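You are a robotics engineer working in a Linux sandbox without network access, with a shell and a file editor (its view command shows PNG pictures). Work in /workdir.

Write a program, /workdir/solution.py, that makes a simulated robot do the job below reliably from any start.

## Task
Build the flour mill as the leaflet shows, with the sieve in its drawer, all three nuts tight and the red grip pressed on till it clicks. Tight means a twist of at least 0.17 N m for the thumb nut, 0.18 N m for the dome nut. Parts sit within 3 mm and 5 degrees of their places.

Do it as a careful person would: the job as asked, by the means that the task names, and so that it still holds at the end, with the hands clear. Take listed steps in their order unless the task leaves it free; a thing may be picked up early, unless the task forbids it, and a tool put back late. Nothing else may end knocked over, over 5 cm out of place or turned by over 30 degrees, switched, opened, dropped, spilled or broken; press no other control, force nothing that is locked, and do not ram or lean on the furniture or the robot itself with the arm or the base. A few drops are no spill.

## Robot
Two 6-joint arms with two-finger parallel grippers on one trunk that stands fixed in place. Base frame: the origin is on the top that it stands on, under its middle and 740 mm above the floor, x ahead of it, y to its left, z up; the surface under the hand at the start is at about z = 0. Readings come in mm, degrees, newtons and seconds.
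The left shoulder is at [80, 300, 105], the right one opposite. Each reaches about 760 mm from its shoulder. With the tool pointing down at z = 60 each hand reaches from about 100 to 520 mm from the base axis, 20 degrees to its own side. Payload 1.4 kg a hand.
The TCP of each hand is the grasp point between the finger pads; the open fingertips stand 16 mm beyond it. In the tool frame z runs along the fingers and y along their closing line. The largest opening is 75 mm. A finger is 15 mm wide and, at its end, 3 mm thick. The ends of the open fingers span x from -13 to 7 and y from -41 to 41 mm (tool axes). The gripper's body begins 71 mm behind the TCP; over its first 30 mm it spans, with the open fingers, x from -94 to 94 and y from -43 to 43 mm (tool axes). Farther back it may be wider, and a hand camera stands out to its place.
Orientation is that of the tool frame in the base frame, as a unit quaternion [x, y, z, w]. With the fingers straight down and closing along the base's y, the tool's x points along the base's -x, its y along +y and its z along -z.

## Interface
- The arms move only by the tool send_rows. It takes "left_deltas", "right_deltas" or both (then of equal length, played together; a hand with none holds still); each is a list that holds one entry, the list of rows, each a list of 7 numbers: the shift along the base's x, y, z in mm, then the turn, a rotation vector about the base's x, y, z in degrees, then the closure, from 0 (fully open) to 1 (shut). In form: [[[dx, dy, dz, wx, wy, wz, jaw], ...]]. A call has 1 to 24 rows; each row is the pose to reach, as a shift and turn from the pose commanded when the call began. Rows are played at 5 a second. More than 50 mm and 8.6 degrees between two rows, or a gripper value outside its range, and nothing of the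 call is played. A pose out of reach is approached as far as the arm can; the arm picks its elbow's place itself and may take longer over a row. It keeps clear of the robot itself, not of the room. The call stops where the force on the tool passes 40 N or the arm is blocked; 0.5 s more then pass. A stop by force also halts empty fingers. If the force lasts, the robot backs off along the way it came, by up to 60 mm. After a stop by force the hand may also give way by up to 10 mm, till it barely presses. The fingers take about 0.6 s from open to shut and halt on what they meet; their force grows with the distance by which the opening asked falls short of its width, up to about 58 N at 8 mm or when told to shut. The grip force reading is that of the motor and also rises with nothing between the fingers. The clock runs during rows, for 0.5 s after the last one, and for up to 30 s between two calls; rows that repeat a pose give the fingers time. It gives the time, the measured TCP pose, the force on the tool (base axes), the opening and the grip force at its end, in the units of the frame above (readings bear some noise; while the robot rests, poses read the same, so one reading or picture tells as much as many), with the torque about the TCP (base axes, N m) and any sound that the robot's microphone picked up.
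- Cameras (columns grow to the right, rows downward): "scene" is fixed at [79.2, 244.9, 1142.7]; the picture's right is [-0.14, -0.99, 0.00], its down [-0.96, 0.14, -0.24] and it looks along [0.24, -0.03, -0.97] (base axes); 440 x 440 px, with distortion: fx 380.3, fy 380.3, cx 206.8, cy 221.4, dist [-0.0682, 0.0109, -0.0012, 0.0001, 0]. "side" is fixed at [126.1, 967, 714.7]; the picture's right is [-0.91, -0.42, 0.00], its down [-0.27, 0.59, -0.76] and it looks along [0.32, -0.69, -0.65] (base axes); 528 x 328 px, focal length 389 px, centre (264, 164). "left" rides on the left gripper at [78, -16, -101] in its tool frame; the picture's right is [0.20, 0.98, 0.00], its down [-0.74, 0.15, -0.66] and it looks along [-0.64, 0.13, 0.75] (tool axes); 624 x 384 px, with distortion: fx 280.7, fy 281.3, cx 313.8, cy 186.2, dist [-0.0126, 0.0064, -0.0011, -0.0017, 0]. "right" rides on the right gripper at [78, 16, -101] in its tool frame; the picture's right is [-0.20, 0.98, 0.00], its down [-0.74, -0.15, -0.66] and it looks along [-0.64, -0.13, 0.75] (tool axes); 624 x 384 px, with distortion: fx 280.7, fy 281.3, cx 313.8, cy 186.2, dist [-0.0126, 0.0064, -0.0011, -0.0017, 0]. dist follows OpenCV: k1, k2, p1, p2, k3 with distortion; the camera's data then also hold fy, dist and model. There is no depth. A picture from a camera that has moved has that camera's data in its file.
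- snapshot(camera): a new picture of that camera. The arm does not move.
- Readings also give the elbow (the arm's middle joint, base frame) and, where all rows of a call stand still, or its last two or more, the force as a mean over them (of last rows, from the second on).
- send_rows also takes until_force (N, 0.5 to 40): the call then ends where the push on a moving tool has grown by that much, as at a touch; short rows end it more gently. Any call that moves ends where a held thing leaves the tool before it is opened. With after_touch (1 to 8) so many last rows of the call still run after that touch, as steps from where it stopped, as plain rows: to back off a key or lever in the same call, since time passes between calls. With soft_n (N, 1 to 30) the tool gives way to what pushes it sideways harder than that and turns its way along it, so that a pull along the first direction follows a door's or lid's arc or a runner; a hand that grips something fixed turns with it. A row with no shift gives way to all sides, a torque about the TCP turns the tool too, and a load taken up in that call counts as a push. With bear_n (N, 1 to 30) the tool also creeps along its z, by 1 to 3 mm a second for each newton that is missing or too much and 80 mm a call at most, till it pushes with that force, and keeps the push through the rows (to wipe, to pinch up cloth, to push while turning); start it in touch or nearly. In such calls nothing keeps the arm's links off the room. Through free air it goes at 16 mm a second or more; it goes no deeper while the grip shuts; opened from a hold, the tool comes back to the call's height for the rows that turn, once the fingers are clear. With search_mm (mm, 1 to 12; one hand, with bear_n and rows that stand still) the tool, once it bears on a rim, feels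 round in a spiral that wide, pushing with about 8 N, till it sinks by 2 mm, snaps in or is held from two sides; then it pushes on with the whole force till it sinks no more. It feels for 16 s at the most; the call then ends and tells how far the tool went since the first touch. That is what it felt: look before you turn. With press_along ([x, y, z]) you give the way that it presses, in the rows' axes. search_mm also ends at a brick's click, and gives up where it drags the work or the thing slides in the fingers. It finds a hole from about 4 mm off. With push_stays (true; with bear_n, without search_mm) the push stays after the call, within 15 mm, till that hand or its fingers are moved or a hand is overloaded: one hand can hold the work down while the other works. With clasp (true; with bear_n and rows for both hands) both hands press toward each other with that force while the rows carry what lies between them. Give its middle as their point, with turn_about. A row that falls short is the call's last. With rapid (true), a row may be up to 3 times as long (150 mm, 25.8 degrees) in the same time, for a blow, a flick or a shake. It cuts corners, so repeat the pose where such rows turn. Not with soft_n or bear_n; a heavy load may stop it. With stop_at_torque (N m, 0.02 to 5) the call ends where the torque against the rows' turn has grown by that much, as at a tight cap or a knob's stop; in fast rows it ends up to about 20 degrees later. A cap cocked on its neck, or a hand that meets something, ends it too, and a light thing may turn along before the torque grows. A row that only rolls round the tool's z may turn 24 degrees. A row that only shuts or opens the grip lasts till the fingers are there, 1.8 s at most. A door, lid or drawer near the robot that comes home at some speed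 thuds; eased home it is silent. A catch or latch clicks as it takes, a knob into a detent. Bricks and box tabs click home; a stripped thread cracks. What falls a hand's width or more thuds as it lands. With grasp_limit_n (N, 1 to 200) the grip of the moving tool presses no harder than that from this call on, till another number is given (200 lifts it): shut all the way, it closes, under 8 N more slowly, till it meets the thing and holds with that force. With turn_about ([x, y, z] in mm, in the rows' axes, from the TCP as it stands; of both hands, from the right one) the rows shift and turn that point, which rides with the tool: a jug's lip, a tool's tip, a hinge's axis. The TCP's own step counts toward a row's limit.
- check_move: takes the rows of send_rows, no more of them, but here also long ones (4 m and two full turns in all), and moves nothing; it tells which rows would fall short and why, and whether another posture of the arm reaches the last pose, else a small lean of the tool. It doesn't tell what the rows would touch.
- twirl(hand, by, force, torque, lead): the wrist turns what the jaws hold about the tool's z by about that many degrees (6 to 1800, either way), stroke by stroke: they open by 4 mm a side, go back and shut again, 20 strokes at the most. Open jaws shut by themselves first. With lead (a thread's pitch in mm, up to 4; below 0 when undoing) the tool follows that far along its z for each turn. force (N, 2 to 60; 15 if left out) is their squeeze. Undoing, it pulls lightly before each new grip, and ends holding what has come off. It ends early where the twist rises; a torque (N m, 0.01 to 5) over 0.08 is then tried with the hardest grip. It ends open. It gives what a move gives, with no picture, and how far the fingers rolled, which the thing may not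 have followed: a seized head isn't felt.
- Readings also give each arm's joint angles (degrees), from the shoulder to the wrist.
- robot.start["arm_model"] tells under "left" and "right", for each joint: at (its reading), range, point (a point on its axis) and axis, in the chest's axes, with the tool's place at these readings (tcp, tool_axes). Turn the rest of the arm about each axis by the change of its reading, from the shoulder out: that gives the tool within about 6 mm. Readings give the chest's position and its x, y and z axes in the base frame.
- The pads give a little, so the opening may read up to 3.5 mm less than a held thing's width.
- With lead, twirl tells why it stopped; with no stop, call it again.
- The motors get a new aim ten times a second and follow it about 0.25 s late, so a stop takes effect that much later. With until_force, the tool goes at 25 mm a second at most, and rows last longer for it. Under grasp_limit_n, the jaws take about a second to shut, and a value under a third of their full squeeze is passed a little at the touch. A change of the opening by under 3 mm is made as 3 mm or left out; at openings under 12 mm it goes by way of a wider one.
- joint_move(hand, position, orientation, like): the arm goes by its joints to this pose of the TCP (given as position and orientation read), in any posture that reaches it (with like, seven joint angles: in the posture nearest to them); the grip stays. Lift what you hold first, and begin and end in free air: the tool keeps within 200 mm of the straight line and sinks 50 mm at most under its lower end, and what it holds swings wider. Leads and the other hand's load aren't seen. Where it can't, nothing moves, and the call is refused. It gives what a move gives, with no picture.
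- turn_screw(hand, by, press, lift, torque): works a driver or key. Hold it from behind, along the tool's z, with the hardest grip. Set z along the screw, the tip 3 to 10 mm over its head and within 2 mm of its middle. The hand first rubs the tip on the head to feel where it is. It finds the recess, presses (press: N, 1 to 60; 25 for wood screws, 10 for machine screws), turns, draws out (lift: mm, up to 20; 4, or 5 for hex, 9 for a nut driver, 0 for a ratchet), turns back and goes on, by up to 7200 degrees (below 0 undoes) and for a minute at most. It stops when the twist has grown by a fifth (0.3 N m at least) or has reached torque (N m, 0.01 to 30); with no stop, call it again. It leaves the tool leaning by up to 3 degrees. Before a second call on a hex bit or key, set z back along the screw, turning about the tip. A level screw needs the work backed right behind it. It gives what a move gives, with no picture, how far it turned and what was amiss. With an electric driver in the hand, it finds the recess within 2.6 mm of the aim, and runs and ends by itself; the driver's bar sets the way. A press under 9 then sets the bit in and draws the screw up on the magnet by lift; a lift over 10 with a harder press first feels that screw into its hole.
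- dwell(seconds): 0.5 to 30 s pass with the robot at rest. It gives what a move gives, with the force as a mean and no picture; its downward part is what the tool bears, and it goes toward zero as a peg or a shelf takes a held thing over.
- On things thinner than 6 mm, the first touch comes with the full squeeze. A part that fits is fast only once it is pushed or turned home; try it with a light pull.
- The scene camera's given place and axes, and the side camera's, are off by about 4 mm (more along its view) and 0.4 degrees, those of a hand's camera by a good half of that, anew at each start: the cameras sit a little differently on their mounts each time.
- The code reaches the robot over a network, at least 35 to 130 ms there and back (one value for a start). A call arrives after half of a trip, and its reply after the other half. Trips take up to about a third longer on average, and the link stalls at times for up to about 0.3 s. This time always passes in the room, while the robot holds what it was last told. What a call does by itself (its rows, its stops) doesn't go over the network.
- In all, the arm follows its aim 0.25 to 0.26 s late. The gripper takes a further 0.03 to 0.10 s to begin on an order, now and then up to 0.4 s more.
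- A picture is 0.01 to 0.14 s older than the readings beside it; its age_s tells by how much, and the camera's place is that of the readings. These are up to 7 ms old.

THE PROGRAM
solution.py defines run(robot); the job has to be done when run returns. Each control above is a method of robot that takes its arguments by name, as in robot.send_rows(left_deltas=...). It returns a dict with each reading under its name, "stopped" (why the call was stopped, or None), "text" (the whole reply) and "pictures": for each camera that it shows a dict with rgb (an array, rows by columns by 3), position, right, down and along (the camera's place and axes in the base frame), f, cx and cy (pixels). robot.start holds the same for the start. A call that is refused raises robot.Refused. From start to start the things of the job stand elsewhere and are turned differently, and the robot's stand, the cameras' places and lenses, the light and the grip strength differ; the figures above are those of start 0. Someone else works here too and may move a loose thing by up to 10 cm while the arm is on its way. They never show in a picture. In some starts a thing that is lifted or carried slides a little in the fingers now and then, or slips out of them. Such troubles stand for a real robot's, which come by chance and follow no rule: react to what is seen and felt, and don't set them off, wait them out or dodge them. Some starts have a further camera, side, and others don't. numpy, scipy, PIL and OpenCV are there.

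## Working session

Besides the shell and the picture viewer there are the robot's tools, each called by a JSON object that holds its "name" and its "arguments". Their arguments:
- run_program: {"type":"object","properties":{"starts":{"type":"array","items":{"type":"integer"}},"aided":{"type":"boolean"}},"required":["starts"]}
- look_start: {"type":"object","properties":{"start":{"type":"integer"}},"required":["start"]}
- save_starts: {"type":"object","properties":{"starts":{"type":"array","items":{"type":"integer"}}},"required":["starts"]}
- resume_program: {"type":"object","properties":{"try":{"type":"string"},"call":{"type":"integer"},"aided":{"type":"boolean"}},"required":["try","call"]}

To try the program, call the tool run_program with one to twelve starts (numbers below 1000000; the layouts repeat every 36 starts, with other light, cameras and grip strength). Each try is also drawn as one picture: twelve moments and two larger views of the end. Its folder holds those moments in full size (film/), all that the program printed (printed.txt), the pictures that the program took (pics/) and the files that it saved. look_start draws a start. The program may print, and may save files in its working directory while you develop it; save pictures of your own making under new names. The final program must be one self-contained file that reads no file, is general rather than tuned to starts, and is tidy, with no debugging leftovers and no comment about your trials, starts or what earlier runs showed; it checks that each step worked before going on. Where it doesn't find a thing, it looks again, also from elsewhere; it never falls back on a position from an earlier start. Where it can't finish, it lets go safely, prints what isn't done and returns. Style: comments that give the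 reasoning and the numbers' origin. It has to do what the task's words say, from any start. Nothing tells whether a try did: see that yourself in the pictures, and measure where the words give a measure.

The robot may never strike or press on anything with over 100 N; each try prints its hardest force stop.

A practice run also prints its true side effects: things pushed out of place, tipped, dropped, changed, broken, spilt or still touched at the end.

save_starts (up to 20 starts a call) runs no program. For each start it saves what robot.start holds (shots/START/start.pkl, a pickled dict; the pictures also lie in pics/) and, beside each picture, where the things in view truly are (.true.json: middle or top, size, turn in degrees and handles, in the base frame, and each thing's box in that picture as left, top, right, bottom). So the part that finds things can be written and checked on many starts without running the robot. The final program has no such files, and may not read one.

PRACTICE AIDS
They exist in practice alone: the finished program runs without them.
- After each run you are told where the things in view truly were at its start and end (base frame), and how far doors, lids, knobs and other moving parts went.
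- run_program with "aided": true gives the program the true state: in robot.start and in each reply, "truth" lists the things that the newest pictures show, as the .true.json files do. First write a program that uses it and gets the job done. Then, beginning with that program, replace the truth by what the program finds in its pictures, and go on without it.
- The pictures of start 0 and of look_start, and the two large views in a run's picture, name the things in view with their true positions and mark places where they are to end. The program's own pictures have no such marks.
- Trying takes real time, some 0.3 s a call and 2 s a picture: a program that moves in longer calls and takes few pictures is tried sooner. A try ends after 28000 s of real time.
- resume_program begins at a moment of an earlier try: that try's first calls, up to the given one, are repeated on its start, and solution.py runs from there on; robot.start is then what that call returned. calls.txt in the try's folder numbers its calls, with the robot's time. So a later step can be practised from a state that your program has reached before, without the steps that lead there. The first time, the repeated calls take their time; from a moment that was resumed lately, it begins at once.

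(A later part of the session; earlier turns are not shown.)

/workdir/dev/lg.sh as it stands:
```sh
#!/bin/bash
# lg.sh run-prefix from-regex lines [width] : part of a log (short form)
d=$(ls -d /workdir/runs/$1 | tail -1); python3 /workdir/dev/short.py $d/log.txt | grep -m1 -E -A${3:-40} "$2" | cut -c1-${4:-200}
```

```bash
cd /workdir; cat src/p64_survey.py src/p75_fetch.py src/p95_run.py
```

```text
# ----------------------------------------------------------------------------
# Looking over the table.
# ----------------------------------------------------------------------------

# Azimuth and roll of the lookouts. Between them they see each place from two sides or more.
LOOKOUTS = {"right": ((65, 0), (55, -70), (0, 20), (-60, 100)),
            "left": ((-65, 0), (-45, 100), (-10, 0), (50, 0), (62, -100))}


def look_round(world, arm, lookouts):
    """Views from those of the lookouts that the arm can get to."""
    views = []
    for azimuth, roll in lookouts:
        with contextlib.suppress(Trouble):
            arm.go(lookout(azimuth, roll))
            views.append(View(world, arm))
    return views


def tour(world, turn=0):
    """Views from all lookouts, or from others that lie so many degrees aside, and from above."""
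    views = []
    for side, lookouts in LOOKOUTS.items():
        arm = world.arms[side]
        views += look_round(world, arm, [(azimuth + turn, roll * (1 - abs(turn) / 40) - 2 * turn)
                                         for azimuth, roll in lookouts])
        arm.park()
    return views + [View(world)]


def rise(arm):
    """From the start pose straight up to above everything, leaning out just as far as that needs."""
    x, y, _ = arm.read[:3, 3]
    arm.follow([solve_joints(inverse(arm.origin) @ pose((x, y, z), ry(-lean) @ FINGERS_DOWN))
                for z, lean in ((135, 2), (170, 9), (205, 16), (232, 22))] + [lookout(0, 0)])


def make_out(world, views):
    """Find all things in pictures whose cameras may be degrees off. The scene camera is off least, so
    the large things that it shows come first and set the other cameras right."""
    things = [thing for thing in world.things if thing.kind not in TALL]
    if not any(thing.known for thing in things):
        locate(world, views[-1:], [thing for thing in things if thing.kind in LANDMARKS])
    learn_from(world, views, world.things)
    locate(world, views, things)
    learn_from(world, views, world.things)


def survey(world):
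    for side, arm in world.arms.items():
        world.set_mount(arm, Picture(world.robot.start["pictures"][side]))
        rise(arm)
    views = []
    for turn in (0, 20, -20):
        views += tour(world, turn)
        make_out(world, views)
        if all(thing.known for thing in world.things):
            break
    missing = [thing.kind for thing in world.things if not thing.known and thing.kind != "leaflet"]
    if missing:
        raise Trouble("not found: " + ", ".join(missing))
    find_clutter(world, views)
    kit = [carry(t.pose, body_of(t.kind).points)[:, :2] for t in world.things if t.kind != "leaflet"]
    world.field = ConvexHull(np.vstack(kit)).equations


def close_views(world, thing):
    """Views from two sides, near enough to tell which way up a thing lies."""
    body, views = body_of(thing.kind), []
    top = carry(thing.pose, body.middle) * (1, 1, 0) + UP * min(2 * body.reach, 75)
    for arm in sorted(world.arms.values(), key=lambda a: abs(norm((top - a.origin[:3, 3])[:2]) - 330)):
        for turn in (-55, 55):
            for height, lean, share in ((25, 15, 1), (60, 25, 0.7), (110, 35, 0.4)):
                q = arm.joints_for(leaning(top + UP * height, arm.radial(top) + turn * share, lean))
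                if joint_room(q) > 2 and Space(arm, alone=True).gap(q, arm.width, arm.load()) > 12:
                    world.other(arm).park()
                    arm.go(q)
                    views.append(View(world, arm))
                    break
        if views:
            break
    return views


def search(world, thing):
    """Look for a lost thing on the table: first round where it was, then everywhere."""
    last, rack = thing.place, world.the("rack")
    for kind, y in RACKED:
        if kind == thing.kind and not thing.known and norm(carry(inverse(rack.pose), last)[:2] - (0, y)) < 10:
            in_rack(thing, rack, y)  # it may have slid back into its hole
            thing.known = True
    arm = min(world.arms.values(), key=lambda a: norm(a.origin[:2, 3] - last[:2]))
    nearest = min(world.arms.values(), key=lambda a: norm(a.pose[:2, 3] - last[:2]))
    views = [View(world, nearest)]
    world.other(arm).park()
    azimuth = float(np.clip(arm.radial(last), -75, 75))
    for turn in (None, 0, 20):
        if turn is None:
            views += look_round(world, arm, [(azimuth - 15, 55), (azimuth + 15, -55)]) + [View(world)]
        else:
            views = views + tour(world, turn)
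        if learn_from(world, views[-10:], world.things)[thing] > 1 and thing.misses(last) < 2:
            world.note("found", thing.kind, "where it was")
            return True
        locate(world, views, [thing], any_way_up=True)
        if thing.known and rests(thing.kind) != [0]:
            views += close_views(world, thing)
            learn_from(world, views[-2:], [t for t in world.things if t is not thing])
            locate(world, views, [thing], any_way_up=True)
        if thing.known:
            learn_from(world, views, [thing])
            world.note("found", thing.kind, thing.place, "moved", round(norm(thing.place[:2] - last[:2])), "lean", fallen(thing))
            return True
    return False
# ----------------------------------------------------------------------------
# Getting a part into a hand, by way of a free spot if need be.
# ----------------------------------------------------------------------------

ELBOW_ROOM = Body([tube(85, 0, 0, 60, "room")], 12.0)


def best_pick(space, kind, T, choices):
    """Of (cost, grasp, ...) choices the cheapest for taking a thing at T: its cost, spin and the choice."""
    found = {}

    def extra(n):
        cost, found[n] = plan_pick(space, kind, T, choices[n][1])
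        return cost

    cost, n = cheapest([(choice[0], n) for n, choice in enumerate(choices)], extra)
    return (cost, None, None) if n is None else (cost, found[n], choices[n])


def reach_cost(arm, kind, T, grasp):
    """What the joints alone say of a grasp on a thing at T, with a round thing facing the arm."""
    poses = [T @ grasp.pose]
    if kind in ROUND and T[2, 2] > 0.995:
        poses = [upright(*T[:3, 3], arm.radial(T[:3, 3]) + turn) @ grasp.pose for turn in (0, 100, -100, 180)]
    costs = (joint_cost(arm, [at, lifted(at, PICK_HEIGHTS[-1])])[0] for at in poses)
    return next((cost for cost in costs if cost < math.inf), math.inf)


def free_spots(world, thing, reserved, lean):
    """(cost, pose), best first, for places where the thing, tipped by that angle, would be well clear
    of all else. They lie where the kit lay, so they are on the table for sure."""
    body, spots = body_of(thing.kind), []
    space = Space(world.builder, [thing], reserved, alone=True)
    for x, y in itertools.product(range(130, 510, 20), range(-400, 620, 20)):
        far = [norm((x, y) - arm.origin[:2, 3]) for arm in (world.builder, world.helper)]
        if min(far) < 185 or far[0] > 570:
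            continue
        for yaw in (0,) if thing.kind in ROUND and not lean else range(0, 360, 30):
            T = upright(x, y, 0, yaw) @ resting(thing.kind, lean)
            if (carry(T, body.points[::5])[:, :2] @ world.field[:, :2].T + world.field[:, 2]).max() < 5:
                gap = space.gap_of(body, T, 45.0)
                if gap < -body.reach / 3:
                    break
                if gap > 12:
                    spots.append(((45 - gap) / 8 + abs(far[0] - 330) / 100, T))
    return sorted(spots, key=lambda spot: spot[0])


def best_spot(world, thing, carriers, wanted, reserved, lean):
    """Where to put a thing, and by which of the (cost, arm, grasp, ...) carriers, so that the building
    arm can then take it by one of the wanted grasps. Failing that, any spot is a step on the way."""
    kind, builder, choices = thing.kind, world.builder, []
    spaces = {arm: Space(arm, [thing], alone=True) for arm in world.arms.values()}
    for cost, T in free_spots(world, thing, reserved, lean):
        carrying = sorted((c[0] + reach_cost(c[1], kind, T, c[2]), n) for n, c in enumerate(carriers))
        if carrying[0][0] < math.inf:
            taking = min([40] + [g.cost + reach_cost(builder, kind, T, g) for g in wanted]) if wanted else 0
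            choices += [(cost + more + taking, cost, T, carriers[n]) for more, n in carrying[:3] if more < math.inf]
        if sum(choice[0] < 30 for choice in choices) > 300:
            break
    best = (math.inf, None, None)
    for n, (least, cost, T, carrier) in enumerate(sorted(choices, key=lambda choice: choice[0])[:400]):
        if best[0] < least + n / 10:  # the longer the search, the more it settles for
            break
        putting, spin = plan_pick(spaces[carrier[1]], kind, T, carrier[2])
        cost += carrier[0] + putting
        if cost < best[0] and wanted:
            cost += min(40, best_pick(spaces[builder], kind, T, [(g.cost, g) for g in wanted])[0])
        if cost < best[0]:
            best = (cost, T @ spun(spin), carrier)
    if best[1] is None:
        raise Trouble(f"no free spot for the {kind}")
    world.note("spot", kind, best[2][1].side, best[1][:2, 3], round(bearing(best[1][:3, 1]) - 90), round(best[0], 1), "lean", lean)
    return best[1:]


def carriers_of(world, thing, end, without=()):
    """Some different ways to take a thing up and have it end at that angle, as (cost, arm, grasp, spin)."""
    kind, carriers = thing.kind, []
    tiers = [grasps_across(kind, fallen(thing), end)] if fallen(thing) else [grasps(kind), grasps(kind, any_lean=True)]
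    for tier, arm in itertools.product(tiers, world.arms.values()):
        space = Space(arm, [thing, *without], alone=True)
        choices = [(g.cost / 2, g) for g in tier]
        for _ in range(0 if tier is not tiers[0] and any(carrier[0] < 5 for carrier in carriers) else 4):
            cost, spin, choice = best_pick(space, kind, thing.pose, choices)
            if choice is None:
                break
            carriers.append((cost + 2 * (arm is not world.builder), arm, choice[1], spin))
            choices = [c for c in choices if norm(difference(c[1].pose, choice[1].pose)) > 12]
    return carriers


def easy_grasps(thing):
    return [grasp for grasp in grasps(thing.kind) if grasp.cost < 0.6 and not fallen(thing)]


def relay(world, thing, wanted, reserved=(), patience=2):
    """Move a thing to a free spot, with either arm. If its neighbours hem it in, they go first."""
    lean = fallen(thing)
    carriers = carriers_of(world, thing, lean)
    near = sorted((t for t in world.loose() if t is not thing),
                  key=lambda t: body_of(t.kind).gap(t.pose, body_of(thing.kind), thing.pose, 150.0))[:4]
    if not carriers and patience and near and carriers_of(world, thing, lean, near):
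        neighbour = next((t for t in near if carriers_of(world, thing, lean, [t])), near[0])
        relay(world, neighbour, easy_grasps(neighbour), [*reserved, (ELBOW_ROOM, thing.pose)], patience - 1)
        return relay(world, thing, wanted, reserved, patience - 1)
    if not carriers:
        raise Trouble(f"neither hand gets at the {thing.kind}")
    T, (_, arm, grasp, spin) = best_spot(world, thing, carriers, wanted, reserved, lean)
    pick(arm, thing, grasp, spin)
    return put_down(arm, thing, T)


def roll_over(world, thing):
    """Bring a part that has fallen a step nearer to standing. Near the table the hand can tip by 80
    degrees in all, so a part that is upside down goes onto its side first, and one that is let go within
    three quarters of the angle at which it would topple settles by itself."""
    kind, lean = thing.kind, fallen(thing)
    foot, side = SHAPES[kind][0].profile[1, 0], rests(kind)[1]
    topples = math.degrees(math.atan2(foot, body_of(kind).middle[2]))
    ends = range(0, math.ceil(min(0.75 * topples, min(rests(kind)[1:]) / 2)), 8) if lean < 180 else (side, 100, 108)
    for end in ends:
        carriers = carriers_of(world, thing, end)
        if carriers:
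            T, (_, arm, grasp, spin) = best_spot(world, thing, carriers, [], (), end)
            pick(arm, thing, grasp, spin)
            return put_down(arm, thing, T)
    # No hand gets at it from the side that it takes to roll it, so it is first laid another way round.
    return relay(world, thing, [grasp._replace(cost=grasp.cost + end / 8) for end in ends
                                for grasp in grasps_across(kind, lean, end)])


def grasp_of(arm):
    """The grasp that an arm truly has on what it holds."""
    return Grasp(inverse(arm.held.local), arm.clasp, 0)


def set_aside(arm):
    """Put the held thing on the table: standing if the grasp lets it, else lying."""
    thing, grasp = arm.held, grasp_of(arm)
    for lean in [*rests(thing.kind), 0]:
        tool = resting(thing.kind, lean) @ grasp.pose
        if carry(tool, PALM.points)[:, 2].min() > 3 and tool[2, 2] < 0:
            return put_down(arm, thing, best_spot(arm.world, thing, [(0, arm, grasp)], [], (), lean)[0])
    raise Trouble(f"the {thing.kind} can't be put down as it is held")


def ways_to_take(world, thing, plan):
    """The cheapest way to take a thing by a grasp that also serves at its goal, as (cost, arm, spin,
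    grasp), and the grasps that would serve the building arm. plan(space, grasp) tells that cost."""
    ways, wanted, usable = [], [], grasps(thing.kind)
    if fallen(thing):  # only a long part leaves the hand room to take it straight from lying to its place
        usable = grasps_across(thing.kind, fallen(thing), 0) if thing.kind in TALL else []
    for arm in (world.builder, world.helper):
        space = Space(arm, [thing], alone=True)
        choices = [(g.cost + plan(space, g), g) for g in usable]
        cost, spin, choice = best_pick(space, thing.kind, thing.pose, choices)
        ways.append((cost + 2 * (arm is not world.builder), arm, spin, choice and choice[1]))
        if arm is world.builder:
            wanted = [g._replace(cost=cost) for cost, g in sorted(choices, key=lambda c: c[0])[:8] if cost < math.inf]
    return min(ways, key=lambda way: way[0]), wanted


def fetch(world, thing, plan):
    """Get a thing into a hand, by a grasp that also serves at its goal. Returns that arm."""
    arm = world.holder(thing)
    if arm and plan(Space(arm, [thing]), grasp_of(arm)) < math.inf:
        return arm
    if arm:
        set_aside(arm)
    moves = 0
    for _ in range(7):
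        (cost, arm, spin, grasp), wanted = ways_to_take(world, thing, plan)
        world.note("way", thing.kind, round(cost, 1), arm.side, grasp and round(180 - lean_of(grasp.pose)), [round(g.cost, 1) for g in wanted[:1]])
        # A grasp that is very cramped where the thing lies is worse than moving the thing once.
        if cost < (wanted[0].cost + 12 if wanted and not moves else math.inf):
            pick(arm, thing, grasp, spin)
            return arm
        if wanted and moves < 3:
            relay(world, thing, wanted)
            moves += 1
        elif fallen(thing) and thing.kind != "shaft":
            roll_over(world, thing)
        else:
            break
    raise Trouble(f"no grasp takes the {thing.kind} to its place")
# ----------------------------------------------------------------------------
# The job.
# ----------------------------------------------------------------------------


ATTEMPTS = 9


def steps(world):
    """The leaflet's steps in their order, as (what it is, how it is done)."""
    part = functools.partial
    yield "finding the parts", survey
    yield "the sieve", part(fit_part, thing=world.the("sieve"), seat=SIEVE_SEAT)
    yield "the drawer", fit_drawer
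    unused = list(world.things)
    for seat in STACK[:STACK.index(CRANK_SEAT)]:
        thing = next(t for t in unused if t.kind == seat.kind)
        unused.remove(thing)
        yield f"the {seat.kind}", part(fit_part, thing=thing, seat=seat)
        if seat.pitch:
            yield f"tightening the {seat.kind}", part(tighten_thumb_nut, nut=thing, seat=seat)
    yield "the crank", fit_crank
    yield "the dome nut", part(fit_part, thing=world.the("dome nut"), seat=DOME_SEAT)
    yield "tightening the dome nut", tighten_dome_nut
    yield "pointing the crank", point_crank
    yield "the grip", fit_grip
    yield "pointing the crank again", point_crank


def recover(world, trouble):
    """Get the empty hands clear, and find again what was lost."""
    for arm in world.arms.values():
        if not arm.held and norm(arm.joints.read - PARKED[arm.side]) > 8:
            with contextlib.suppress(Trouble):
                arm.release(6)
                arm.withdraw(45)
    if isinstance(trouble, Lost):
        thing = trouble.thing
        thing.missed.append(thing.place)
        if thing.parent is None or thing.parent.kind == "rack":
            if not search(world, thing):
                show(world, thing, True)


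def insist(world, step):
    """Do a step, trying again where it goes wrong."""
    for attempt in range(ATTEMPTS):
        world.leeway = min(attempt, 3)
        try:
            return step(world)
        except Trouble as trouble:
            if attempt == ATTEMPTS - 1:
                raise
            print(f"Trying again: {trouble}.")
            world.note("TROUBLE", trouble)
            with contextlib.suppress(Trouble):
                recover(world, trouble)


def run(robot):
    world = World(robot)
    todo = list(steps(world))
    try:
        while todo:
            insist(world, todo[0][1])
            del todo[0]
        print("The mill is built.")
    except Trouble as trouble:
        print(f"Giving up: {trouble}. Not done: {', '.join(name for name, _ in todo)}.")
    for arm in world.arms.values():
        with contextlib.suppress(Trouble):
            if arm.held:
                set_aside(arm)
        with contextlib.suppress(Trouble):
            arm.park()
```

```bash
cd /workdir; cat src/p80_fit.py; cat src/p50_arm.py
```

```text
# ----------------------------------------------------------------------------
# Lowering parts into their places.
# ----------------------------------------------------------------------------

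# A seat: the height of a part's foot when it is home and its place there, in the frame of what it goes
# on; the heights at which that foot meets something that it has to slip over or into; how far above
# the seat it may be let go; and for a nut how far it has to be screwed down, and the thread's pitch.
Seat = collections.namedtuple("Seat", "kind z gates x y on drop thread pitch", defaults=(0, 0, "case", 0, 0, 0))
SHAFT_FOOT = 64.8
SHAFT_TOP, SHOULDER_TOP = SHAFT_FOOT + SHAFT_LENGTH, SHAFT_FOOT + 103
SIEVE_SEAT = Seat("sieve", 24, (46,), y=-8.5, on="drawer", drop=14)
CRANK_SEAT = Seat("crank", SHOULDER_TOP + 9, (SHAFT_TOP,))
DOME_SEAT = Seat("dome nut", SHOULDER_TOP + 20, (SHAFT_TOP,), thread=8, pitch=1.25)
GRIP_SEAT = Seat("grip", 9, (CRANK_PIN_TOP,), x=CRANK_PIN_X, on="crank", thread=2)
DROOP = pose(UP, ry(8))  # till it is clamped, the crank's weight tips it in the play of its hole
NUT_SEATS = [Seat("thumb nut", 156, (ROD_TOP,), x=x, thread=6, pitch=1.0) for x in (ROD_X, -ROD_X)]
STACK = [
    Seat("shaft", SHAFT_FOOT, (BEARING_TOP,)),
    Seat("cone", 86.8, (SHAFT_TOP, SHOULDER_TOP), drop=32),
    Seat("ring", DECK, (SHAFT_TOP, 81.3), drop=2),
    Seat("hopper", 94, (SHAFT_TOP, 102)),
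    *(Seat("pillar", DECK, (ROD_TOP,), x=x, drop=16) for x in (ROD_X, -ROD_X)),
    Seat("bridge", 146, (SHAFT_TOP, ROD_TOP)),
    *NUT_SEATS,
    Seat("bush", 147, (SHAFT_TOP, SHOULDER_TOP, 156)),
    Seat("spacer", SHOULDER_TOP, (SHAFT_TOP,)),
    CRANK_SEAT, DOME_SEAT, GRIP_SEAT,
]


def seated(seat, spin=0.0, above=0.0):
    return upright(seat.x, seat.y, seat.z + above, spin)


def plan_put(space, seat, base, grasp, turns):
    """The cost of lowering a part with this grasp onto a base at that pose, at the best of the
    (cost, spin) turns; then that spin and the height of letting go."""
    if seat is CRANK_SEAT and abs(grasp.pose[0, 3]) > CRANK_PIN_X / 2:  # held by its pin, it sags
        return math.inf, None, None
    T, top = base @ seated(seat, 0, seat.thread), seat.gates[0] - seat.z - seat.thread + 16
    heights = np.r_[np.arange(top, seat.drop + 8, -16), np.arange(seat.drop, -1, -2 if seat.drop < 30 else -4)]
    choices = [(cost + joint_cost(space.arm, [lifted(T @ spun(spin) @ grasp.pose, h) for h in (top, 0)])[0], spin)
               for cost, spin in turns]
    lowest, leeway = {}, space.arm.world.leeway + 3 * bool(space.arm.held)  # a grasp never turns out quite as planned

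    def extra(spin):
        best, least = math.inf, 15.0
        for h in heights:
            # Seated, the fingertips are close over the part below: judge from 3 mm higher.
            q = space.arm.joints_for(lifted(T @ spun(spin) @ grasp.pose, h + 3))
            least = min(least, space.gap(q, opened(grasp.width, 3)) + leeway if q is not None else 0)
            if gap_cost(least) == math.inf:
                break
            if h <= seat.drop and gap_cost(least) + h / 6 < best:
                best, lowest[spin] = gap_cost(least) + h / 6, h
        return best

    cost, spin = cheapest(choices, extra)
    return cost, spin, lowest.get(spin)


def feel_in(arm, point, along, width, twist=0.0):
    """Bear on with this light force and sweep a spiral across it: a part goes in where it passes its hole.
    The joints' friction takes up the first 3 mm or so of the spiral's radius."""
    centre, about = arm.aim, carry(arm.aim, point)
    across = np.linalg.svd(along[None])[2][1:]
    aims = []
    for k in range(int(22 * width)):
        aim = turned(centre, UP * twist * math.sin(k / 2), about)
        aims.append(arm.pressing(shifted(aim, heading(45 * k)[:2] @ across * (1.5 + k / 4)), point, along))
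    arm.send([between(centre, aims[0], 0.5), *aims, arm.pressing(centre, point, along)])


def lower(arm, thing, seat, spin, release):
    """Thread the held part down to its seat, or to so far above it."""
    world = arm.world
    base, shaft = world.the(seat.on), world.the("shaft")
    end, guides = seat.z + seat.thread + release, [base]
    if SHAFT_TOP in seat.gates:  # the shaft leans by up to a degree in the play of its bearing
        shaft.put(base, seated(STACK[0]), [0.2, 0.2, 0.3, 0.7, 0.7, 0])
        guides.append(shaft)

    def place(z, gate):
        T = base.pose @ upright(seat.x, seat.y, z, spin)
        return pose(carry(shaft.pose, UP * (z - SHAFT_FOOT)), T[:3, :3]) if gate in (SHAFT_TOP, SHOULDER_TOP) else T

    def goal(z, gate):
        return place(z, gate) @ inverse(thing.local)

    def look(*wanted):
        thing.loosen([0.1, 0.1, 0.1, 0.3, 0.3, 0.2])
        world.look(arm, thing, *wanted)
        return any(world.seen[guide] is not False for guide in wanted)

    def enter(gate):
        """A part that stands on the rim sinks by 2 or 3 mm too, as the fingers and the wrist give."""
        passed = max(gate - 6, (gate + end) / 2 - 0.5)
        for attempt in range(3):
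            if threaded(world, thing, seat, passed):
                return True
            if attempt:
                arm.move(goal(gate + 6, gate), step=6)
            elif not descend(gate + 5, gate):
                return False
            look(*guides[:1 + (gate == SHAFT_TOP)])
            # A picture is least sure along its line of sight, so further attempts aim nearer and farther.
            aside = unit((thing.pose - arm.eye.pose)[:3, 3] * (1, 1, 0)) * (0, 1.0, -1.0)[attempt]
            settle(arm, shifted(goal(gate + 2.5, gate), aside), thing.local[:3, 3], 0.6, 1.5)
            world.note("aligned", difference(thing.pose, place(gate, gate)))
            over, sunk = arm.aim, lifted(arm.aim, -4.5 - min(9, gate - end + 2))
            arm.glide(sunk, 1.5)
            world.note("sank to", difference(thing.pose, place(gate, gate)))
            if not threaded(world, thing, seat, passed):
                arm.send(arm.line_to(over, 5) + arm.line_to(lifted(over, -3), 1.5, over))  # the rim has led it aside
                feel_in(arm, thing.local[:3, 3], -3 * UP, 1 + attempt / 3, 0 if thing.kind in ROUND else 2)
                arm.glide(sunk, 2)
                world.note("felt", difference(thing.pose, place(gate, gate)))
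        return threaded(world, thing, seat, passed)

    def descend(z, gate):
        """Step by step, since the joints' friction would set off a stop by force that is fine enough.
        If something is in the way, the soft arm bears on it with about half a newton for each mm."""
        for _ in range(10):
            height = carry(inverse(base.pose), thing.place)[2]
            if height < z + 2 or arm.strain()[2] < -12:
                break
            arm.push(goal(max(z, height - 20), gate), step=7)
        return threaded(world, thing, seat, z + 4.5)

    if not threaded(world, thing, seat, seat.gates[0]):
        arm.travel(goal(seat.gates[0] + 16, None))
        if not look(*guides):
            arm.tool.loosen(3 * SLACK)
            if not look(*guides):
                raise Lost(base)
        settle(arm, goal(seat.gates[0] + 10, seat.gates[0]), thing.local[:3, 3], 4, 5, tries=2)
    if all(map(enter, seat.gates)) and descend(end + 1, seat.gates[-1]):
        short = (goal(end, seat.gates[-1]) - arm.pose)[2, 3]
        arm.glide(lifted(arm.aim, short - (0 if release else 3)), 3)
        look(base)
        world.note("end", difference(thing.pose, place(end, seat.gates[-1])))
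        if norm((thing.pose - place(end, seat.gates[-1]))[:2, 3]) < 4.5:
            return
    arm.move(lifted(arm.pose, 10), step=5)
    arm.move(goal(seat.gates[0] + 16, None), step=8)
    thing.loosen([1, 1, 1, 3, 3, 1])
    arm.tool.loosen(2 * SLACK)
    raise Trouble(f"the {thing.kind} does not go on")


def threaded(world, thing, seat, below):
    """Is the part over its seat, with its foot below that height?"""
    T = inverse(world.the(seat.on).pose) @ thing.pose
    x, y, z = T[:3, 3]
    if thing.kind in TWO_FOLD:  # such a wide part may be down at one end only
        z += 50 * math.sin(math.radians(lean_of(T)))
    return math.hypot(x - seat.x, y - seat.y) < 8 and seat.z - 12 < z < below


def let_go(arm, thing, seat, spin):
    """Open the fingers and look at the part: tells whether it is down on its seat, or on its thread."""
    world = arm.world
    base = world.the(seat.on)
    thing.hand_to(base)
    left, rest = thing.local, seated(seat, spin, seat.thread)
    arm.release(4)

    def expect():
        thing.known = True
        if seat is CRANK_SEAT:
            thing.put(base, rest @ DROOP, [1.5, 1.5, 0.7, 2, 2, 4])
        else:
            play = 1.2 if seat.gates == (SHAFT_TOP,) else 0.4
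            thing.put(base, rest, [play, play, 1.2, 0.7, 0.7, 0 if thing.kind in ROUND else 1.0])

    expect()
    seen = False
    for height in (10, max(25, seat.gates[0] - left[2, 3])):
        arm.withdraw(height)
        seen = seen or world.look(arm, thing, base) or world.seen[thing]
    off = difference(thing.local, rest)
    world.note("seated", seen, off)
    if not seen and search(world, thing):
        raise Trouble(f"the {thing.kind} has fallen off")
    if not seen:  # it was on its way down and is not on the table: its neighbours hide it
        expect()
        return True
    return off[2] < 4 if seat is CRANK_SEAT else off[2] < 2.6 and norm(off[3:5]) < 4


def bring(world, thing, seat, turns=None):
    """Take a part and lower it to its seat at one of the (cost, spin) turns. Returns the arm and spin."""
    base = world.the(seat.on)
    turns = turns or [(0, spin) for spin in spins(thing.kind)]

    def plan(space, grasp):
        return plan_put(space, seat, base.pose, grasp, turns)[0]

    arm = world.holder(thing)
    if threaded(world, thing, seat, seat.gates[0]):  # an earlier attempt has left it part way down
        if not arm:
            (cost, arm, spin, grasp), _ = ways_to_take(world, thing, lambda *_: 0)
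            if cost == math.inf:
                raise Trouble(f"neither hand gets at the {thing.kind}")
            take_hold(arm, thing, grasp, spin)
        spin, release = yaw_of(inverse(base.pose) @ thing.pose), seat.drop
        spin = spin - wrap(spin, 180) if thing.kind in TWO_FOLD else spin
    else:
        arm = fetch(world, thing, plan)
        cost, spin, release = plan_put(Space(arm, [thing]), seat, base.pose, grasp_of(arm), turns)
        if cost == math.inf:
            raise Trouble(f"the {thing.kind} has shifted too far in the fingers")
    try:
        lower(arm, thing, seat, spin, release)
    except Lost as lost:
        if lost.thing is not thing or not threaded(world, thing, seat, seat.gates[0] + 20):
            raise  # else it may only have slid down to where it belongs
    return arm, spin


def fit_part(world, thing, seat, turns=None):
    arm, spin = bring(world, thing, seat, turns)
    if not let_go(arm, thing, seat, spin):
        raise Trouble(f"the {thing.kind} is not down")
# ----------------------------------------------------------------------------
# Moving an arm. Poses here are true poses as far as the belief knows them;
# they are turned into the robot's own terms only when rows are sent.
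# ----------------------------------------------------------------------------


class Trouble(Exception):
    """A step did not work; it may be tried again."""


class Lost(Trouble):
    """A thing is not where it was believed to be."""

    def __init__(self, thing, how="is not where it was"):
        super().__init__(f"the {thing.kind} {how}")
        self.thing = thing


STIFFNESS = np.radians([80, 80, 80, 10, 10, 10])  # N m a degree, from pressing on the table
WEIGHTS = {"ring": 2.7, "drawer": 1.7, "crank": 1.2, "hopper": 1.0, "shaft": 1.0}  # N, as the arm feels them
SLACK = np.array([0.6, 0.6, 0.6, 0.17, 0.17, 0.17])  # what the arm's error model leaves unexplained


def lookout(azimuth, roll):
    """Joint readings with the hand 225 mm up and drawn in, from where its camera overlooks the table."""
    return np.array([azimuth, -8, 88, 85, 0, roll], float)


PARKED = {"left": lookout(62, -100), "right": lookout(-60, 100)}


def straining(q, point, force):
    """Joint aims so far beyond q that a point of the tool, if it is stopped, bears with just this force.
    Aiming along the force instead would push sideways too, as the wrist gives more than the arm."""
    tool, points, axes = linkage(q)
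    torques = np.cross(axes, carry(tool, point) - points) @ force / 1000
    return np.clip(q + torques / STIFFNESS, JOINT_LOW, JOINT_HIGH)


def read_pose(reply, side):
    return pose(reply[side + "_position"], Rotation.from_quat(reply[side + "_orientation"]).as_matrix())


class Arm:
    def __init__(self, world, side):
        self.world, self.side, belief = world, side, world.belief
        start = world.robot.start
        self.origin = pose(ARM_BASE[side])
        self.aim = self.read = read_pose(start, side)  # commanded and measured pose, in the robot's terms
        self.base = Frame(belief, None, self.origin, [5, 5, 5, 1, 1, 0.3])
        self.joints = Joints(belief, self.base)
        self.joints.set(solve_joints(inverse(self.origin) @ self.read))
        self.tool = Frame(belief, self.joints, np.eye(4), SLACK)
        self.mount = inverse(self.read) @ Picture(start["pictures"][side]).reported
        self.eye = Frame(belief, self.tool, self.mount, [1.4, 1.4, 3.2, 0.2, 0.2, 0.2])
        self.opening = self.width = float(start[side + "_gripper_width"])  # asked and measured
        self.force, self.torque = np.zeros(3), np.zeros(3)
        self.held, self.clasp = None, 0.0  # the thing in the fingers and their width on it

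    @property
    def pose(self):
        return self.tool.pose

    def note(self, read):
        """Take in a new reading. The farther the arm went, the less the old slack tells of the new."""
        q = solve_joints(inverse(self.origin) @ read)
        if q is None:
            return
        way = norm(q - self.joints.read)
        self.read = read
        self.joints.set(q)
        if way > 0.1:
            keep, cov, rows = math.exp(-way / 20), self.world.belief.cov, self.tool.rows
            cov[rows, :] *= keep
            cov[:, rows] *= keep
            self.tool.local = nudged(np.eye(4), keep * difference(self.tool.local, np.eye(4)))
            self.tool.loosen(SLACK * math.sqrt(1 - keep * keep))
            self.joints.loosen([0.004 * math.sqrt(way)] * 6 + [0] * 6)

    def joints_for(self, T):
        """The joint readings at which the tool truly stands at T; None where it can't."""
        q = solve_joints(inverse(self.base.pose) @ T @ inverse(self.tool.local))
        return None if q is None else 2 * q - self.joints.truly(q - self.joints.errors[:6]) - self.joints.errors[:6]

    def load(self):
        return [(body_of(t.kind), inverse(self.pose) @ t.pose) for t in self.world.things if t.rides_on(self.tool)]

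    def keeps_level(self):
        return len(self.load()) > 1

    def radial(self, place):
        return bearing(place - self.origin[:3, 3])

    def command(self, q):
        return self.origin @ linkage(q)[0]

    def rows(self, aims, openings):
        return [[*(T[:3, 3] - self.aim[:3, 3]).tolist(), *turn_vector(T[:3, :3] @ self.aim[:3, :3].T).tolist(),
                 float(np.clip(1 - opening / FULL_OPENING, 0, 1))] for T, opening in zip(aims, openings)]

    def send(self, aims, openings=None, **options):
        """Play rows; returns why they stopped early, if they did."""
        openings = openings or [self.opening] * len(aims)
        for i in range(0, len(aims), 24):
            part = slice(i, i + 24)
            reply = self.world.call("send_rows", **{self.side + "_deltas": [self.rows(aims[part], openings[part])]},
                                    **options)
            stopped = reply["stopped"] or next((key for key in reply if "out of reach" in key), None)
            self.aim, self.opening = aims[part][-1], openings[part][-1]
            if stopped:
                self.aim = self.read  # a stop sets the robot's command to where the tool is
            if self.held and self.opening == 0 and self.width < self.clasp - max(1.0, self.clasp / 3):
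                thing, self.held = self.held, None
                thing.hand_to(None)
                thing.known = False
                raise Lost(thing, "has slipped out of the fingers")
            if stopped:
                return stopped
        return None

    def grip(self, opening, **options):
        self.send([self.aim], [opening], **options)
        return self.width

    def release(self, play):
        """Open by so much a side. First the strain is taken off the arm, or the freed hand would spring."""
        self.held = None
        self.glide(self.read, 6)
        self.grip(opened(self.width, play))

    def follow(self, corners, step=30.0, turn=6.0):
        """Go through these joint readings, straight between them in joint space."""
        way = [solve_joints(inverse(self.origin) @ self.aim)]
        for goal in corners:
            probe = [self.command(q) for q in np.linspace(way[-1], goal, 9)]
            moves = np.array([difference(b, a) for a, b in zip(probe, probe[1:])])
            n = int(8.3 * max(norm(moves[:, :3], axis=1).max() / step, norm(moves[:, 3:], axis=1).max() / turn)) + 1
            way += list(np.linspace(way[-1], goal, n + 1)[1:])
        # Stretched out, the soft arm swings with a period of about a second: it is eased in and out.
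        n = len(way) - 1
        marks = np.unique(np.r_[0.4, np.arange(1, n), n - np.array([1.45, 0.6, 0.3, 0.1, 0])].clip(0.4))
        aims = [self.command(np.array([np.interp(mark, range(n + 1), q) for q in np.transpose(way)])) for mark in marks]
        return self.send(aims + aims[-1:])

    def go(self, goal):
        """To these joint readings, round whatever is in the way."""
        pace = (30, 6) if self.held else (45, 8)
        stopped = self.follow(map(self.laden, Space(self).route(goal, self.world.random)), *pace)
        if stopped:
            raise Trouble(f"the {self.side} arm was stopped on its way: {stopped}")

    def travel(self, T):
        self.go(self.reachable(T))

    def park(self):
        if norm(self.joints.read - PARKED[self.side]) > 8:
            self.go(PARKED[self.side])

    def reachable(self, T):
        q = self.joints_for(T)
        if joint_room(q) < 0.3:
            raise Trouble("out of reach")
        return q

    def aim_for(self, T):
        return self.command(self.reachable(T))

    def laden(self, q):
        """The joint aims that bring the arm to q in spite of its load's weight."""
        if not self.held:
            return q
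        middle = carry(self.held.local, body_of(self.held.kind).middle)
        return straining(q, middle, UP * WEIGHTS.get(self.held.kind, 0.0))

    def strain(self):
        """How far the command lies beyond the tool, but for what the load's weight explains."""
        return (self.aim - self.command(self.laden(self.joints.read)))[:3, 3]

    def line_to(self, aim, step, start=None):
        start = self.aim if start is None else start
        move = difference(aim, start)
        n = int(max(norm(move[:3]) / step, norm(move[3:]) / 4.0)) + 1
        return [between(start, aim, k / n) for k in range(1, n + 1)]

    def move(self, T, step=15.0, **options):
        """Straight to the true pose T."""
        return self.glide(self.command(self.laden(self.reachable(T))), step, **options)

    def withdraw(self, height):
        """Up from where the fingers are; at the end of the arm's reach also back along them."""
        back = -unit(self.pose[:3, 2] * (1, 1, 0))
        for share, slope in itertools.product((1.0, 0.6, 0.3), (0.0, 0.4, 1.0)):
            T = shifted(self.pose, (UP + back * slope) * height * share)
            if joint_room(self.joints_for(T)) > 0.5:
                return self.move(T)
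        return None

    def push(self, T, step=15.0, **options):
        """Move the command by as much as the tool is short of T, keeping the lag that friction gives."""
        want = self.aim_for(T)
        aim = pose(self.aim[:3, 3] + want[:3, 3] - self.read[:3, 3],
                   want[:3, :3] @ self.read[:3, :3].T @ self.aim[:3, :3])
        return self.glide(aim, step, **options)

    def pressing(self, aim, point, force):
        q = solve_joints(inverse(self.origin) @ aim)
        if q is None:
            raise Trouble("out of reach")
        return self.command(straining(q, point, force))

    def glide(self, aim, step, **options):
        aims = self.line_to(aim, step)
        return self.send(aims + aims[-1:], **options)


def between(T0, T1, t):
    return nudged(T0, difference(T1, T0) * t)
```

```bash
cd /workdir; grep -n "def linkage" -B22 -A26 src/p10_geom.py; grep -n "FALLS" -B8 -A22 src/p20_models.py; grep -n "class Thing" -A32 src/p30_frames.py
```

```text
75-}
76-SHAPES["full rack"] = SHAPES["rack"] + [Round(s.profile + (0, RACK_FLOOR), s.colour, (0, y), s.rims)
77-                                        for kind, y in RACKED for s in SHAPES[kind]]
78-ROUND = {kind for kind, solids in SHAPES.items() if len(solids) == 1 and isinstance(solids[0], Round)}
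79-
80-# How a part may come to rest after a fall: the angle of its axis from the upright, as its shape gives
81-# it, and the point and the width at which it can then be taken.
82-Fall = collections.namedtuple("Fall", "kind lean point width")
83:FALLS = [Fall(kind, lean, point, width) for kind, leans, point, width in (
84-    ("shaft", (92.5,), (0, 0, 70), 11.4), ("pillar", (90,), (0, 0, 55), 17.0), ("cone", (114, 180), (0, 0, 6), 35.4),
85-    ("ring", (90, 180), (0, 0, 14), 60.0), ("hopper", (72.4,), (0, -42.3, 42), 3.5),
86-    ("hopper", (72.4,), (0, 42.3, 42), 3.5), ("hopper", (180,), (0, 0, 3), 66.0), ("thumb nut", (90,), (0, 0, 7), 24.0),
87-    ("bush", (90, 57.7, 180), (0, 0, 13.5), 28.0), ("spacer", (90,), (0, 0, 5.5), 26.0),
88-    ("dome nut", (90, 180), (0, 0, 8), 25.0), ("grip", (79.6, 180), (0, 0, 27), 31.6)) for lean in leans]
89-
90-FINGER_TIP, FINGER_FRONT = 15.0, 6.3  # z of the tip and x of the edge that faces the camera (tool frame)
91-FULL_OPENING = 75.0
92-
93-
94-def finger_corners(side, opening):
95-    """A finger is a thin blade near its tip and a wedge from there up to its rail."""
96-    blade = [(6.3, 0, 15), (-7, 0, 14), (6.3, 2.8, 15), (-7, 2.8, 14), (6.3, 0, -12), (-28, 0, -12),
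97-             (6.3, 7.5, -12), (-28, 7.5, -12)]
98-    wedge = blade[4:] + [(6.3, 0, -62), (6.3, 25, -52), (6.3, 25, -62), (-60, 0, -50), (-94, 0, -62),
99-                         (-94, 14, -62)]
100-    return [(np.array(c) + (0, opening / 2, 0)) * (1, side, 1) for c in (blade, wedge)]
101-
102-
103-@functools.lru_cache(maxsize=None)
104-def hand_solids(opening):
105-    """The hand as its own camera sees it. The fingers' sharp edges tell how that camera is mounted."""
86:class Thing(Frame):
87-    def __init__(self, belief, kind):
88-        super().__init__(belief, None, np.eye(4), np.zeros(6))
89-        self.kind, self.solids = kind, SHAPES.get(kind, [])
90-        self.known, self.missed = False, []  # the places where it was looked for in vain
91-        self.turns = 0.0  # how far it has been screwed on
92-
93-    def misses(self, place):
94-        return sum(norm(place - missed) < 12 for missed in self.missed)
95-
96-
97-# The arm's geometry, reduced from robot.start["arm_model"]: a yaw joint, three pitch joints, a wrist
98-# yaw and a roll. Joint angles here are zero with the upper arm upright.
99-ARM_BASE = {"left": np.array([60.0, 300.0, 105.0]), "right": np.array([60.0, -300.0, 105.0])}
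100-SHOULDER, UPPER_ARM = np.array([20.0, 0.0, 0.0]), 264.0
101-FOREARM, WRIST, TCP = np.array([245.0, 0.0, 60.0]), 74.0, np.array([44.0, 0.0, 166.3])
102-JOINT_LOW = np.array([-148.0, -88, 2, -88, -88, -118])
103-JOINT_HIGH = np.array([148.0, 118, 175, 88, 88, 118])
104-FINGERS_DOWN = np.diag([-1.0, 1.0, -1.0])
105-
106-
107-def linkage(q):
108-    """The tool's pose, a point on each joint's axis and those axes, all from the arm's base."""
109-    turret = rz(q[0])
110-    shoulder = turret @ SHOULDER
111-    elbow = shoulder + turret @ ry(q[1])[:, 2] * UPPER_ARM
112-    pitch = elbow + turret @ ry(q[1] + q[2] - 90) @ FOREARM
113-    link = turret @ ry(q[1] + q[2] + q[3] - 180)
114-    wrist = pitch - link[:, 2] * WRIST
115-    rolled = link @ rx(q[4])
116-    axes = rolled @ rz(q[5]) @ FINGERS_DOWN
117-    points = np.array([np.zeros(3), shoulder, elbow, pitch, wrist, wrist])
118-    across = turret[:, 1]
```

```bash
cd /workdir; cat dev/go.py; cat dev/drop.py; ls runs/048_start17 | head -40; sh dev/lg.sh 048_start17 'offer|took|found|TROUBLE|DROP|drop' 60 150 2>/dev/null
```

```text
"""dev runner: the real steps, with logs and checkpoints"""
from h import *
import h
def truths(w,kinds=None):
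    L=[(tpose(t),t) for t in getattr(w.robot,'truth',[]) or []]
    case=[T for (k,T),t in L if k=='case']
    if case: w.true_case=case[0]
    C=getattr(w,'true_case',None); out=[]
    for (k,T),t in L:
        if k in SHAPES and (kinds is None or k in kinds):
            if C is not None and k!='case' and norm((T-C)[:2,3])<100: D=inverse(C)@T; out.append(f"{k} rel({D[0,3]:.0f},{D[1,3]:.0f},{t['foot_top_z'][0]:.0f}) y{yaw_of(D):.0f} t{t.get('tilt')}")
            elif kinds: out.append(f"{k} at {t['centre']} y{t['yaw']} t{t.get('tilt')}")
    return '; '.join(out)
_insist=insist
def run(robot,ck=None,stop=None):
    watchdog(3000)
    if ck:
        N[0],(w,i)=pickle.load(open(ck,'rb')); w.robot=Tap(robot)
        for t in w.things: t.solids=SHAPES[t.kind]
        for s,a in w.arms.items(): a.note(read_pose(robot.start,s))
    else: w=World(Tap(robot)); i=0
    todo=list(steps(w))
    def note(self,*a):
        if a[0] in('offer','\nview'): return
        log('  *',*a)
        if a[0]=='TROUBLE': log('    in',' '.join(f'{f.name}' for f in traceback.extract_tb(a[1].__traceback__)[1:]),'| truth:',truths(w,[getattr(a[1],'thing',w.things[0]).kind]))
    World.note=note
    try:
        for i in range(i,len(todo)):
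            name,step=todo[i]; log(f'=== {i} {name}'); c0=time.process_time()
            insist(w,step)
            kind=[k for k in SHAPES if name.endswith(k)]
            log(f"--- done {name} t={w.robot.last['time']:.0f} cpu {time.process_time()-c0:.0f} | {truths(w,kind+['case'])}")
            checkpoint((w,i+1),w,f'{i+1:02d}')
            if stop is not None and i>=stop: break
        else: log('BUILT')
    except Trouble as e: log('GAVE UP',e,'in',' '.join(f.name for f in traceback.extract_tb(e.__traceback__)[1:]))
    except Exception: log('CRASH',traceback.format_exc())
    else:
        for a in w.arms.values():
            with contextlib.suppress(Trouble): a.park()
    w.robot.snapshot(camera='scene'); log('END',truths(w),f"t={w.robot.last['time']:.0f} cpu {time.process_time():.0f} real {time.time()-T0:.0f}")
"""dev: drop parts on purpose and practise finding and righting them"""
from h import *
import h, go, mill
PLANS={0:['cone*','thumb nut','grip'],1:['bush*','ring*'],2:['hopper*','dome nut*'],3:['site','shaft','pillar'],4:['grip*','spacer','cone'],5:['site','pillar','shaft']}
def tell(w,t):
    w.robot.snapshot(camera='scene'); m=carry(t.pose,body_of(t.kind).middle)
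    log('   ## est',t.kind,m,'lean %.0f dir %.0f'%(lean_of(t.pose),bearing(t.pose[:3,2])),'| truth',go.truths(w,[t.kind]))
def forget(w,t):
    t.hand_to(None); t.known=False; recover(w,Lost(t)); tell(w,t)
def drop(w,t):
    arm=mill.fetch(w,t,lambda *_:0); g=grasp_of(arm); sp=Space(arm,[t],alone=True)
    for th in (70,55,40):
        for c,T in free_spots(w,t,(),th):
            q=arm.joints_for(lifted(T,50)@g.pose)
            if joint_room(q)>4 and sp.gap(q,75,arm.load())>12:
                arm.go(q); arm.release(15); log('   ## dropped',t.kind,th); return forget(w,t)
    raise Trouble('no drop pose')
def flip(w,t):
    for end in (170,160,150):
        cs=carriers_of(w,t,end)
        if cs:
            T,(_,arm,grasp,spin)=best_spot(w,t,cs,[],(),end); pick(arm,t,grasp,spin); put_down(arm,t,T); log('   ## flipped'); return forget(w,t)
    log('   ## no flip')
def right(w,t):
    for _ in range(5):
        if not fallen(t): break
        roll_over(w,t); tell(w,t)
def run(robot):
    watchdog(2400); w=World(Tap(robot)); n=int(os.getcwd().split('start')[-1])
    def note(self,*a):
        if a[0] in('\nview',) or a[0]=='offer' and not on: return
        log('  *',*a)
        if a[0]=='TROUBLE': log('    in',' '.join(f'{f.name}' for f in traceback.extract_tb(a[1].__traceback__)[1:]),'| truth:',go.truths(w,[getattr(a[1],'thing',w.things[0]).kind]))
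    World.note=note; on=False
    _loc=mill.locate
    def loc(world,views,things,any_way_up=False):
        if any_way_up:
            r,p=world.robot,world.lastpic; world.robot=world.lastpic=None
            pickle.dump((world,views,things),open(f'loc_{N[0]:04d}.pkl','wb')); world.robot=r
        return _loc(world,views,things,any_way_up)
    mill.locate=loc
    insist(w,survey); on=True
    for name in PLANS[n%6]:
        try:
            log('===',name,f"t={w.robot.last['time']:.0f}")
            if name=='site': insist(w,make_site); continue
            t=w.the(name.strip('*'))
            insist(w,lambda w: drop(w,t))
            if name.endswith('*') and 0<fallen(t)<180: insist(w,lambda w: flip(w,t) if 0<fallen(t)<180 else None)
            if t.kind in TALL: insist(w,lambda w: fit_part(w,t,[s for s in STACK if s.kind==t.kind][0]))
            else: insist(w,lambda w: right(w,t))
            log('--- done',name); tell(w,t)
        except Trouble as e:
            log('GAVE UP',e,'in',' '.join(f.name for f in traceback.extract_tb(e.__traceback__)[1:]))
            for a in w.arms.values():
                with contextlib.suppress(Trouble):
                    if a.held: set_aside(a)
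        except Exception: log('CRASH',traceback.format_exc()); break
    log('END',f"t={w.robot.last['time']:.0f} cpu {time.process_time():.0f} real {time.time()-T0:.0f}")
calls.txt
film
film.png
fits.pkl
loc_0042.pkl
loc_0047.pkl
loc_0156.pkl
loc_0160.pkl
loc_0239.pkl
loc_0258.pkl
loc_0262.pkl
loc_0278.pkl
loc_0282.pkl
log.txt
ov
pics
printed.txt
raw
solution.py
 * took leaflet 1.59 0
 * took case 1.21 0
 * took bridge 1.72 0
 * took hopper 1.69 0
 * took sieve 1.68 0
 * took ring 1.12 0
 * took rack 1.01 0
 * took case 2.99 0
 * took leaflet 2.56 0
 * took leaflet 2.23 0
 * took bridge 3.41 0
 * took hopper 3.16 0
 * took sieve 3.07 0
 * took crank 2.7 0
 * took ring 2.57 0
 * took drawer 2.49 0
 * took rack 2.17 0
 * took spacer 3.87 0
 * took bush 3.76 0
 * took grip 3.45 0
 * took cone 2.29 0
 * took thumb nut 1.82 0
 * took thumb nut 1.8 0
 * took dome nut 1.17 0
=== site t=46
 * site 15.4 [412.4 350.1] -83 to [364.4 350.1] -126 ['thumb nut', 'thumb nut']
 * spot thumb nut left [290 580] 75 1.4 lean 0
22 l1 d 0,0,0 got -0.3,0.6,0.7 z238 w39.9 F0,0,0  
23 l18 d 128,-184,-164 r59/59 got 127,-184,-163 z75 w39.9 F0,0,0  
24 L case n796 e.76 f.57 s2 d1.0 | bridge n182 e.83 f.68 s2 d1.4 | thumb nut n102 e.75 f.69 s0 d2.9
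25 l5 d 2,0.3,-38 got 1.9,0.4,-37 z38 w39.9 F-1,0,0 until_force:14 
26 L case n691 e.72 f.54 s4 d1.4 | thumb nut BAD n119 e.07 f.00 s0 d0.2
27 l3 d 0.2,-0.4,-19 got -0.4,0,-19 z19 w39.9 F-1,0,1 until_force:14 
28 L case n479 e.67 f.56 s12 d1.3 | thumb nut BAD n127 e.08 f.00 s1 d0.3
29 l2 d 0.8,-0.3,-4.9 got 1.8,0.5,-5.8 z13 w39.9 F0,0,1  
30 l2 d -0.8,-1,0.5 got -0.4,-0.5,-0.2 z13 w39.9 F1,1,2  
31 l2 d -0.4,-0.5,0.7 got 0.1,-0.5,0.9 z14 w39.9 F1,1,0  
32 l1 d 0,0,0 got -0.2,-0.7,-0.2 z14 w0.0c F-1,0,0  
33 l1 d 0,0,0 got -0.1,0.1,-0.5 z13 w39.9 F1,0,0  
 * TROUBLE the thumb nut is not between the fingers
 in make_site relay pick take_hold shut_on | truth: thumb nut at [320.0, 438.0, 6.0] y-127.0 t0; thumb nut at [295.0, 340.0, 6.0] y-76.0 t0
34 l2 d 1.1,1,-0.2 got -0.1,0.2,0.1 z13 w39.9 F0,1,0  
35 l1 d 0,0,0 got 0.4,0.2,0 z13 w52.1 F0,0,0  
36 l5 d 0.8,0.4,45 got -0.1,-0.7,43 z57 w52.1 F0,1,-1  
38 l16 d 28,-87,171 r50/50 got 29,-87,173 z229 w52.1 F0,0,-2  
40 l17 d -78,184,0 r81/81 got -78,183,0.8 z230 w52.1 F-1,0,0  
 * offer thumb nut 0 0.53 2.13 [312.9 442.6] 0
 * offer thumb nut 90 0.37 0.12 [230.7 -66.1] 12
 * offer thumb nut 90 0.37 0.13 [242.2 -62.9] -167
 * offer thumb nut 90 0.32 0.42 [290.9 345.4] 164
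 * offer thumb nut 90 0.32 0.45 [279.4 348.5] -15
 * offer thumb nut 90 0.3 0.85 [309.5 431.5] 68
 * offer thumb nut 90 0.3 0.84 [313.2 443.3] -107
 * offer thumb nut 90 0.29 0.2 [236.4 -82.1] 128
 * offer thumb nut 90 0.29 0.19 [229.8 -72.3] -51
 * took thumb nut 3.19 0
43 l13 d 82,-48,-163 r17/17 got 82,-47,-162 z68 w52.1 F-2,-1,1  
45 l24 d 2.4,-2.3,0 r110/110 got 2.1,-2,-0.5 z68 w52.1 F0,0,1  
46 l1 d 0,0,0 got 0,0,0 z68 w52.1 F1,0,0  
 * offer thumb nut 0 0.56 2.42 [312.9 443.3] 0
 * offer thumb nut 90 0.37 0.13 [230.4 -64.8] 10
```

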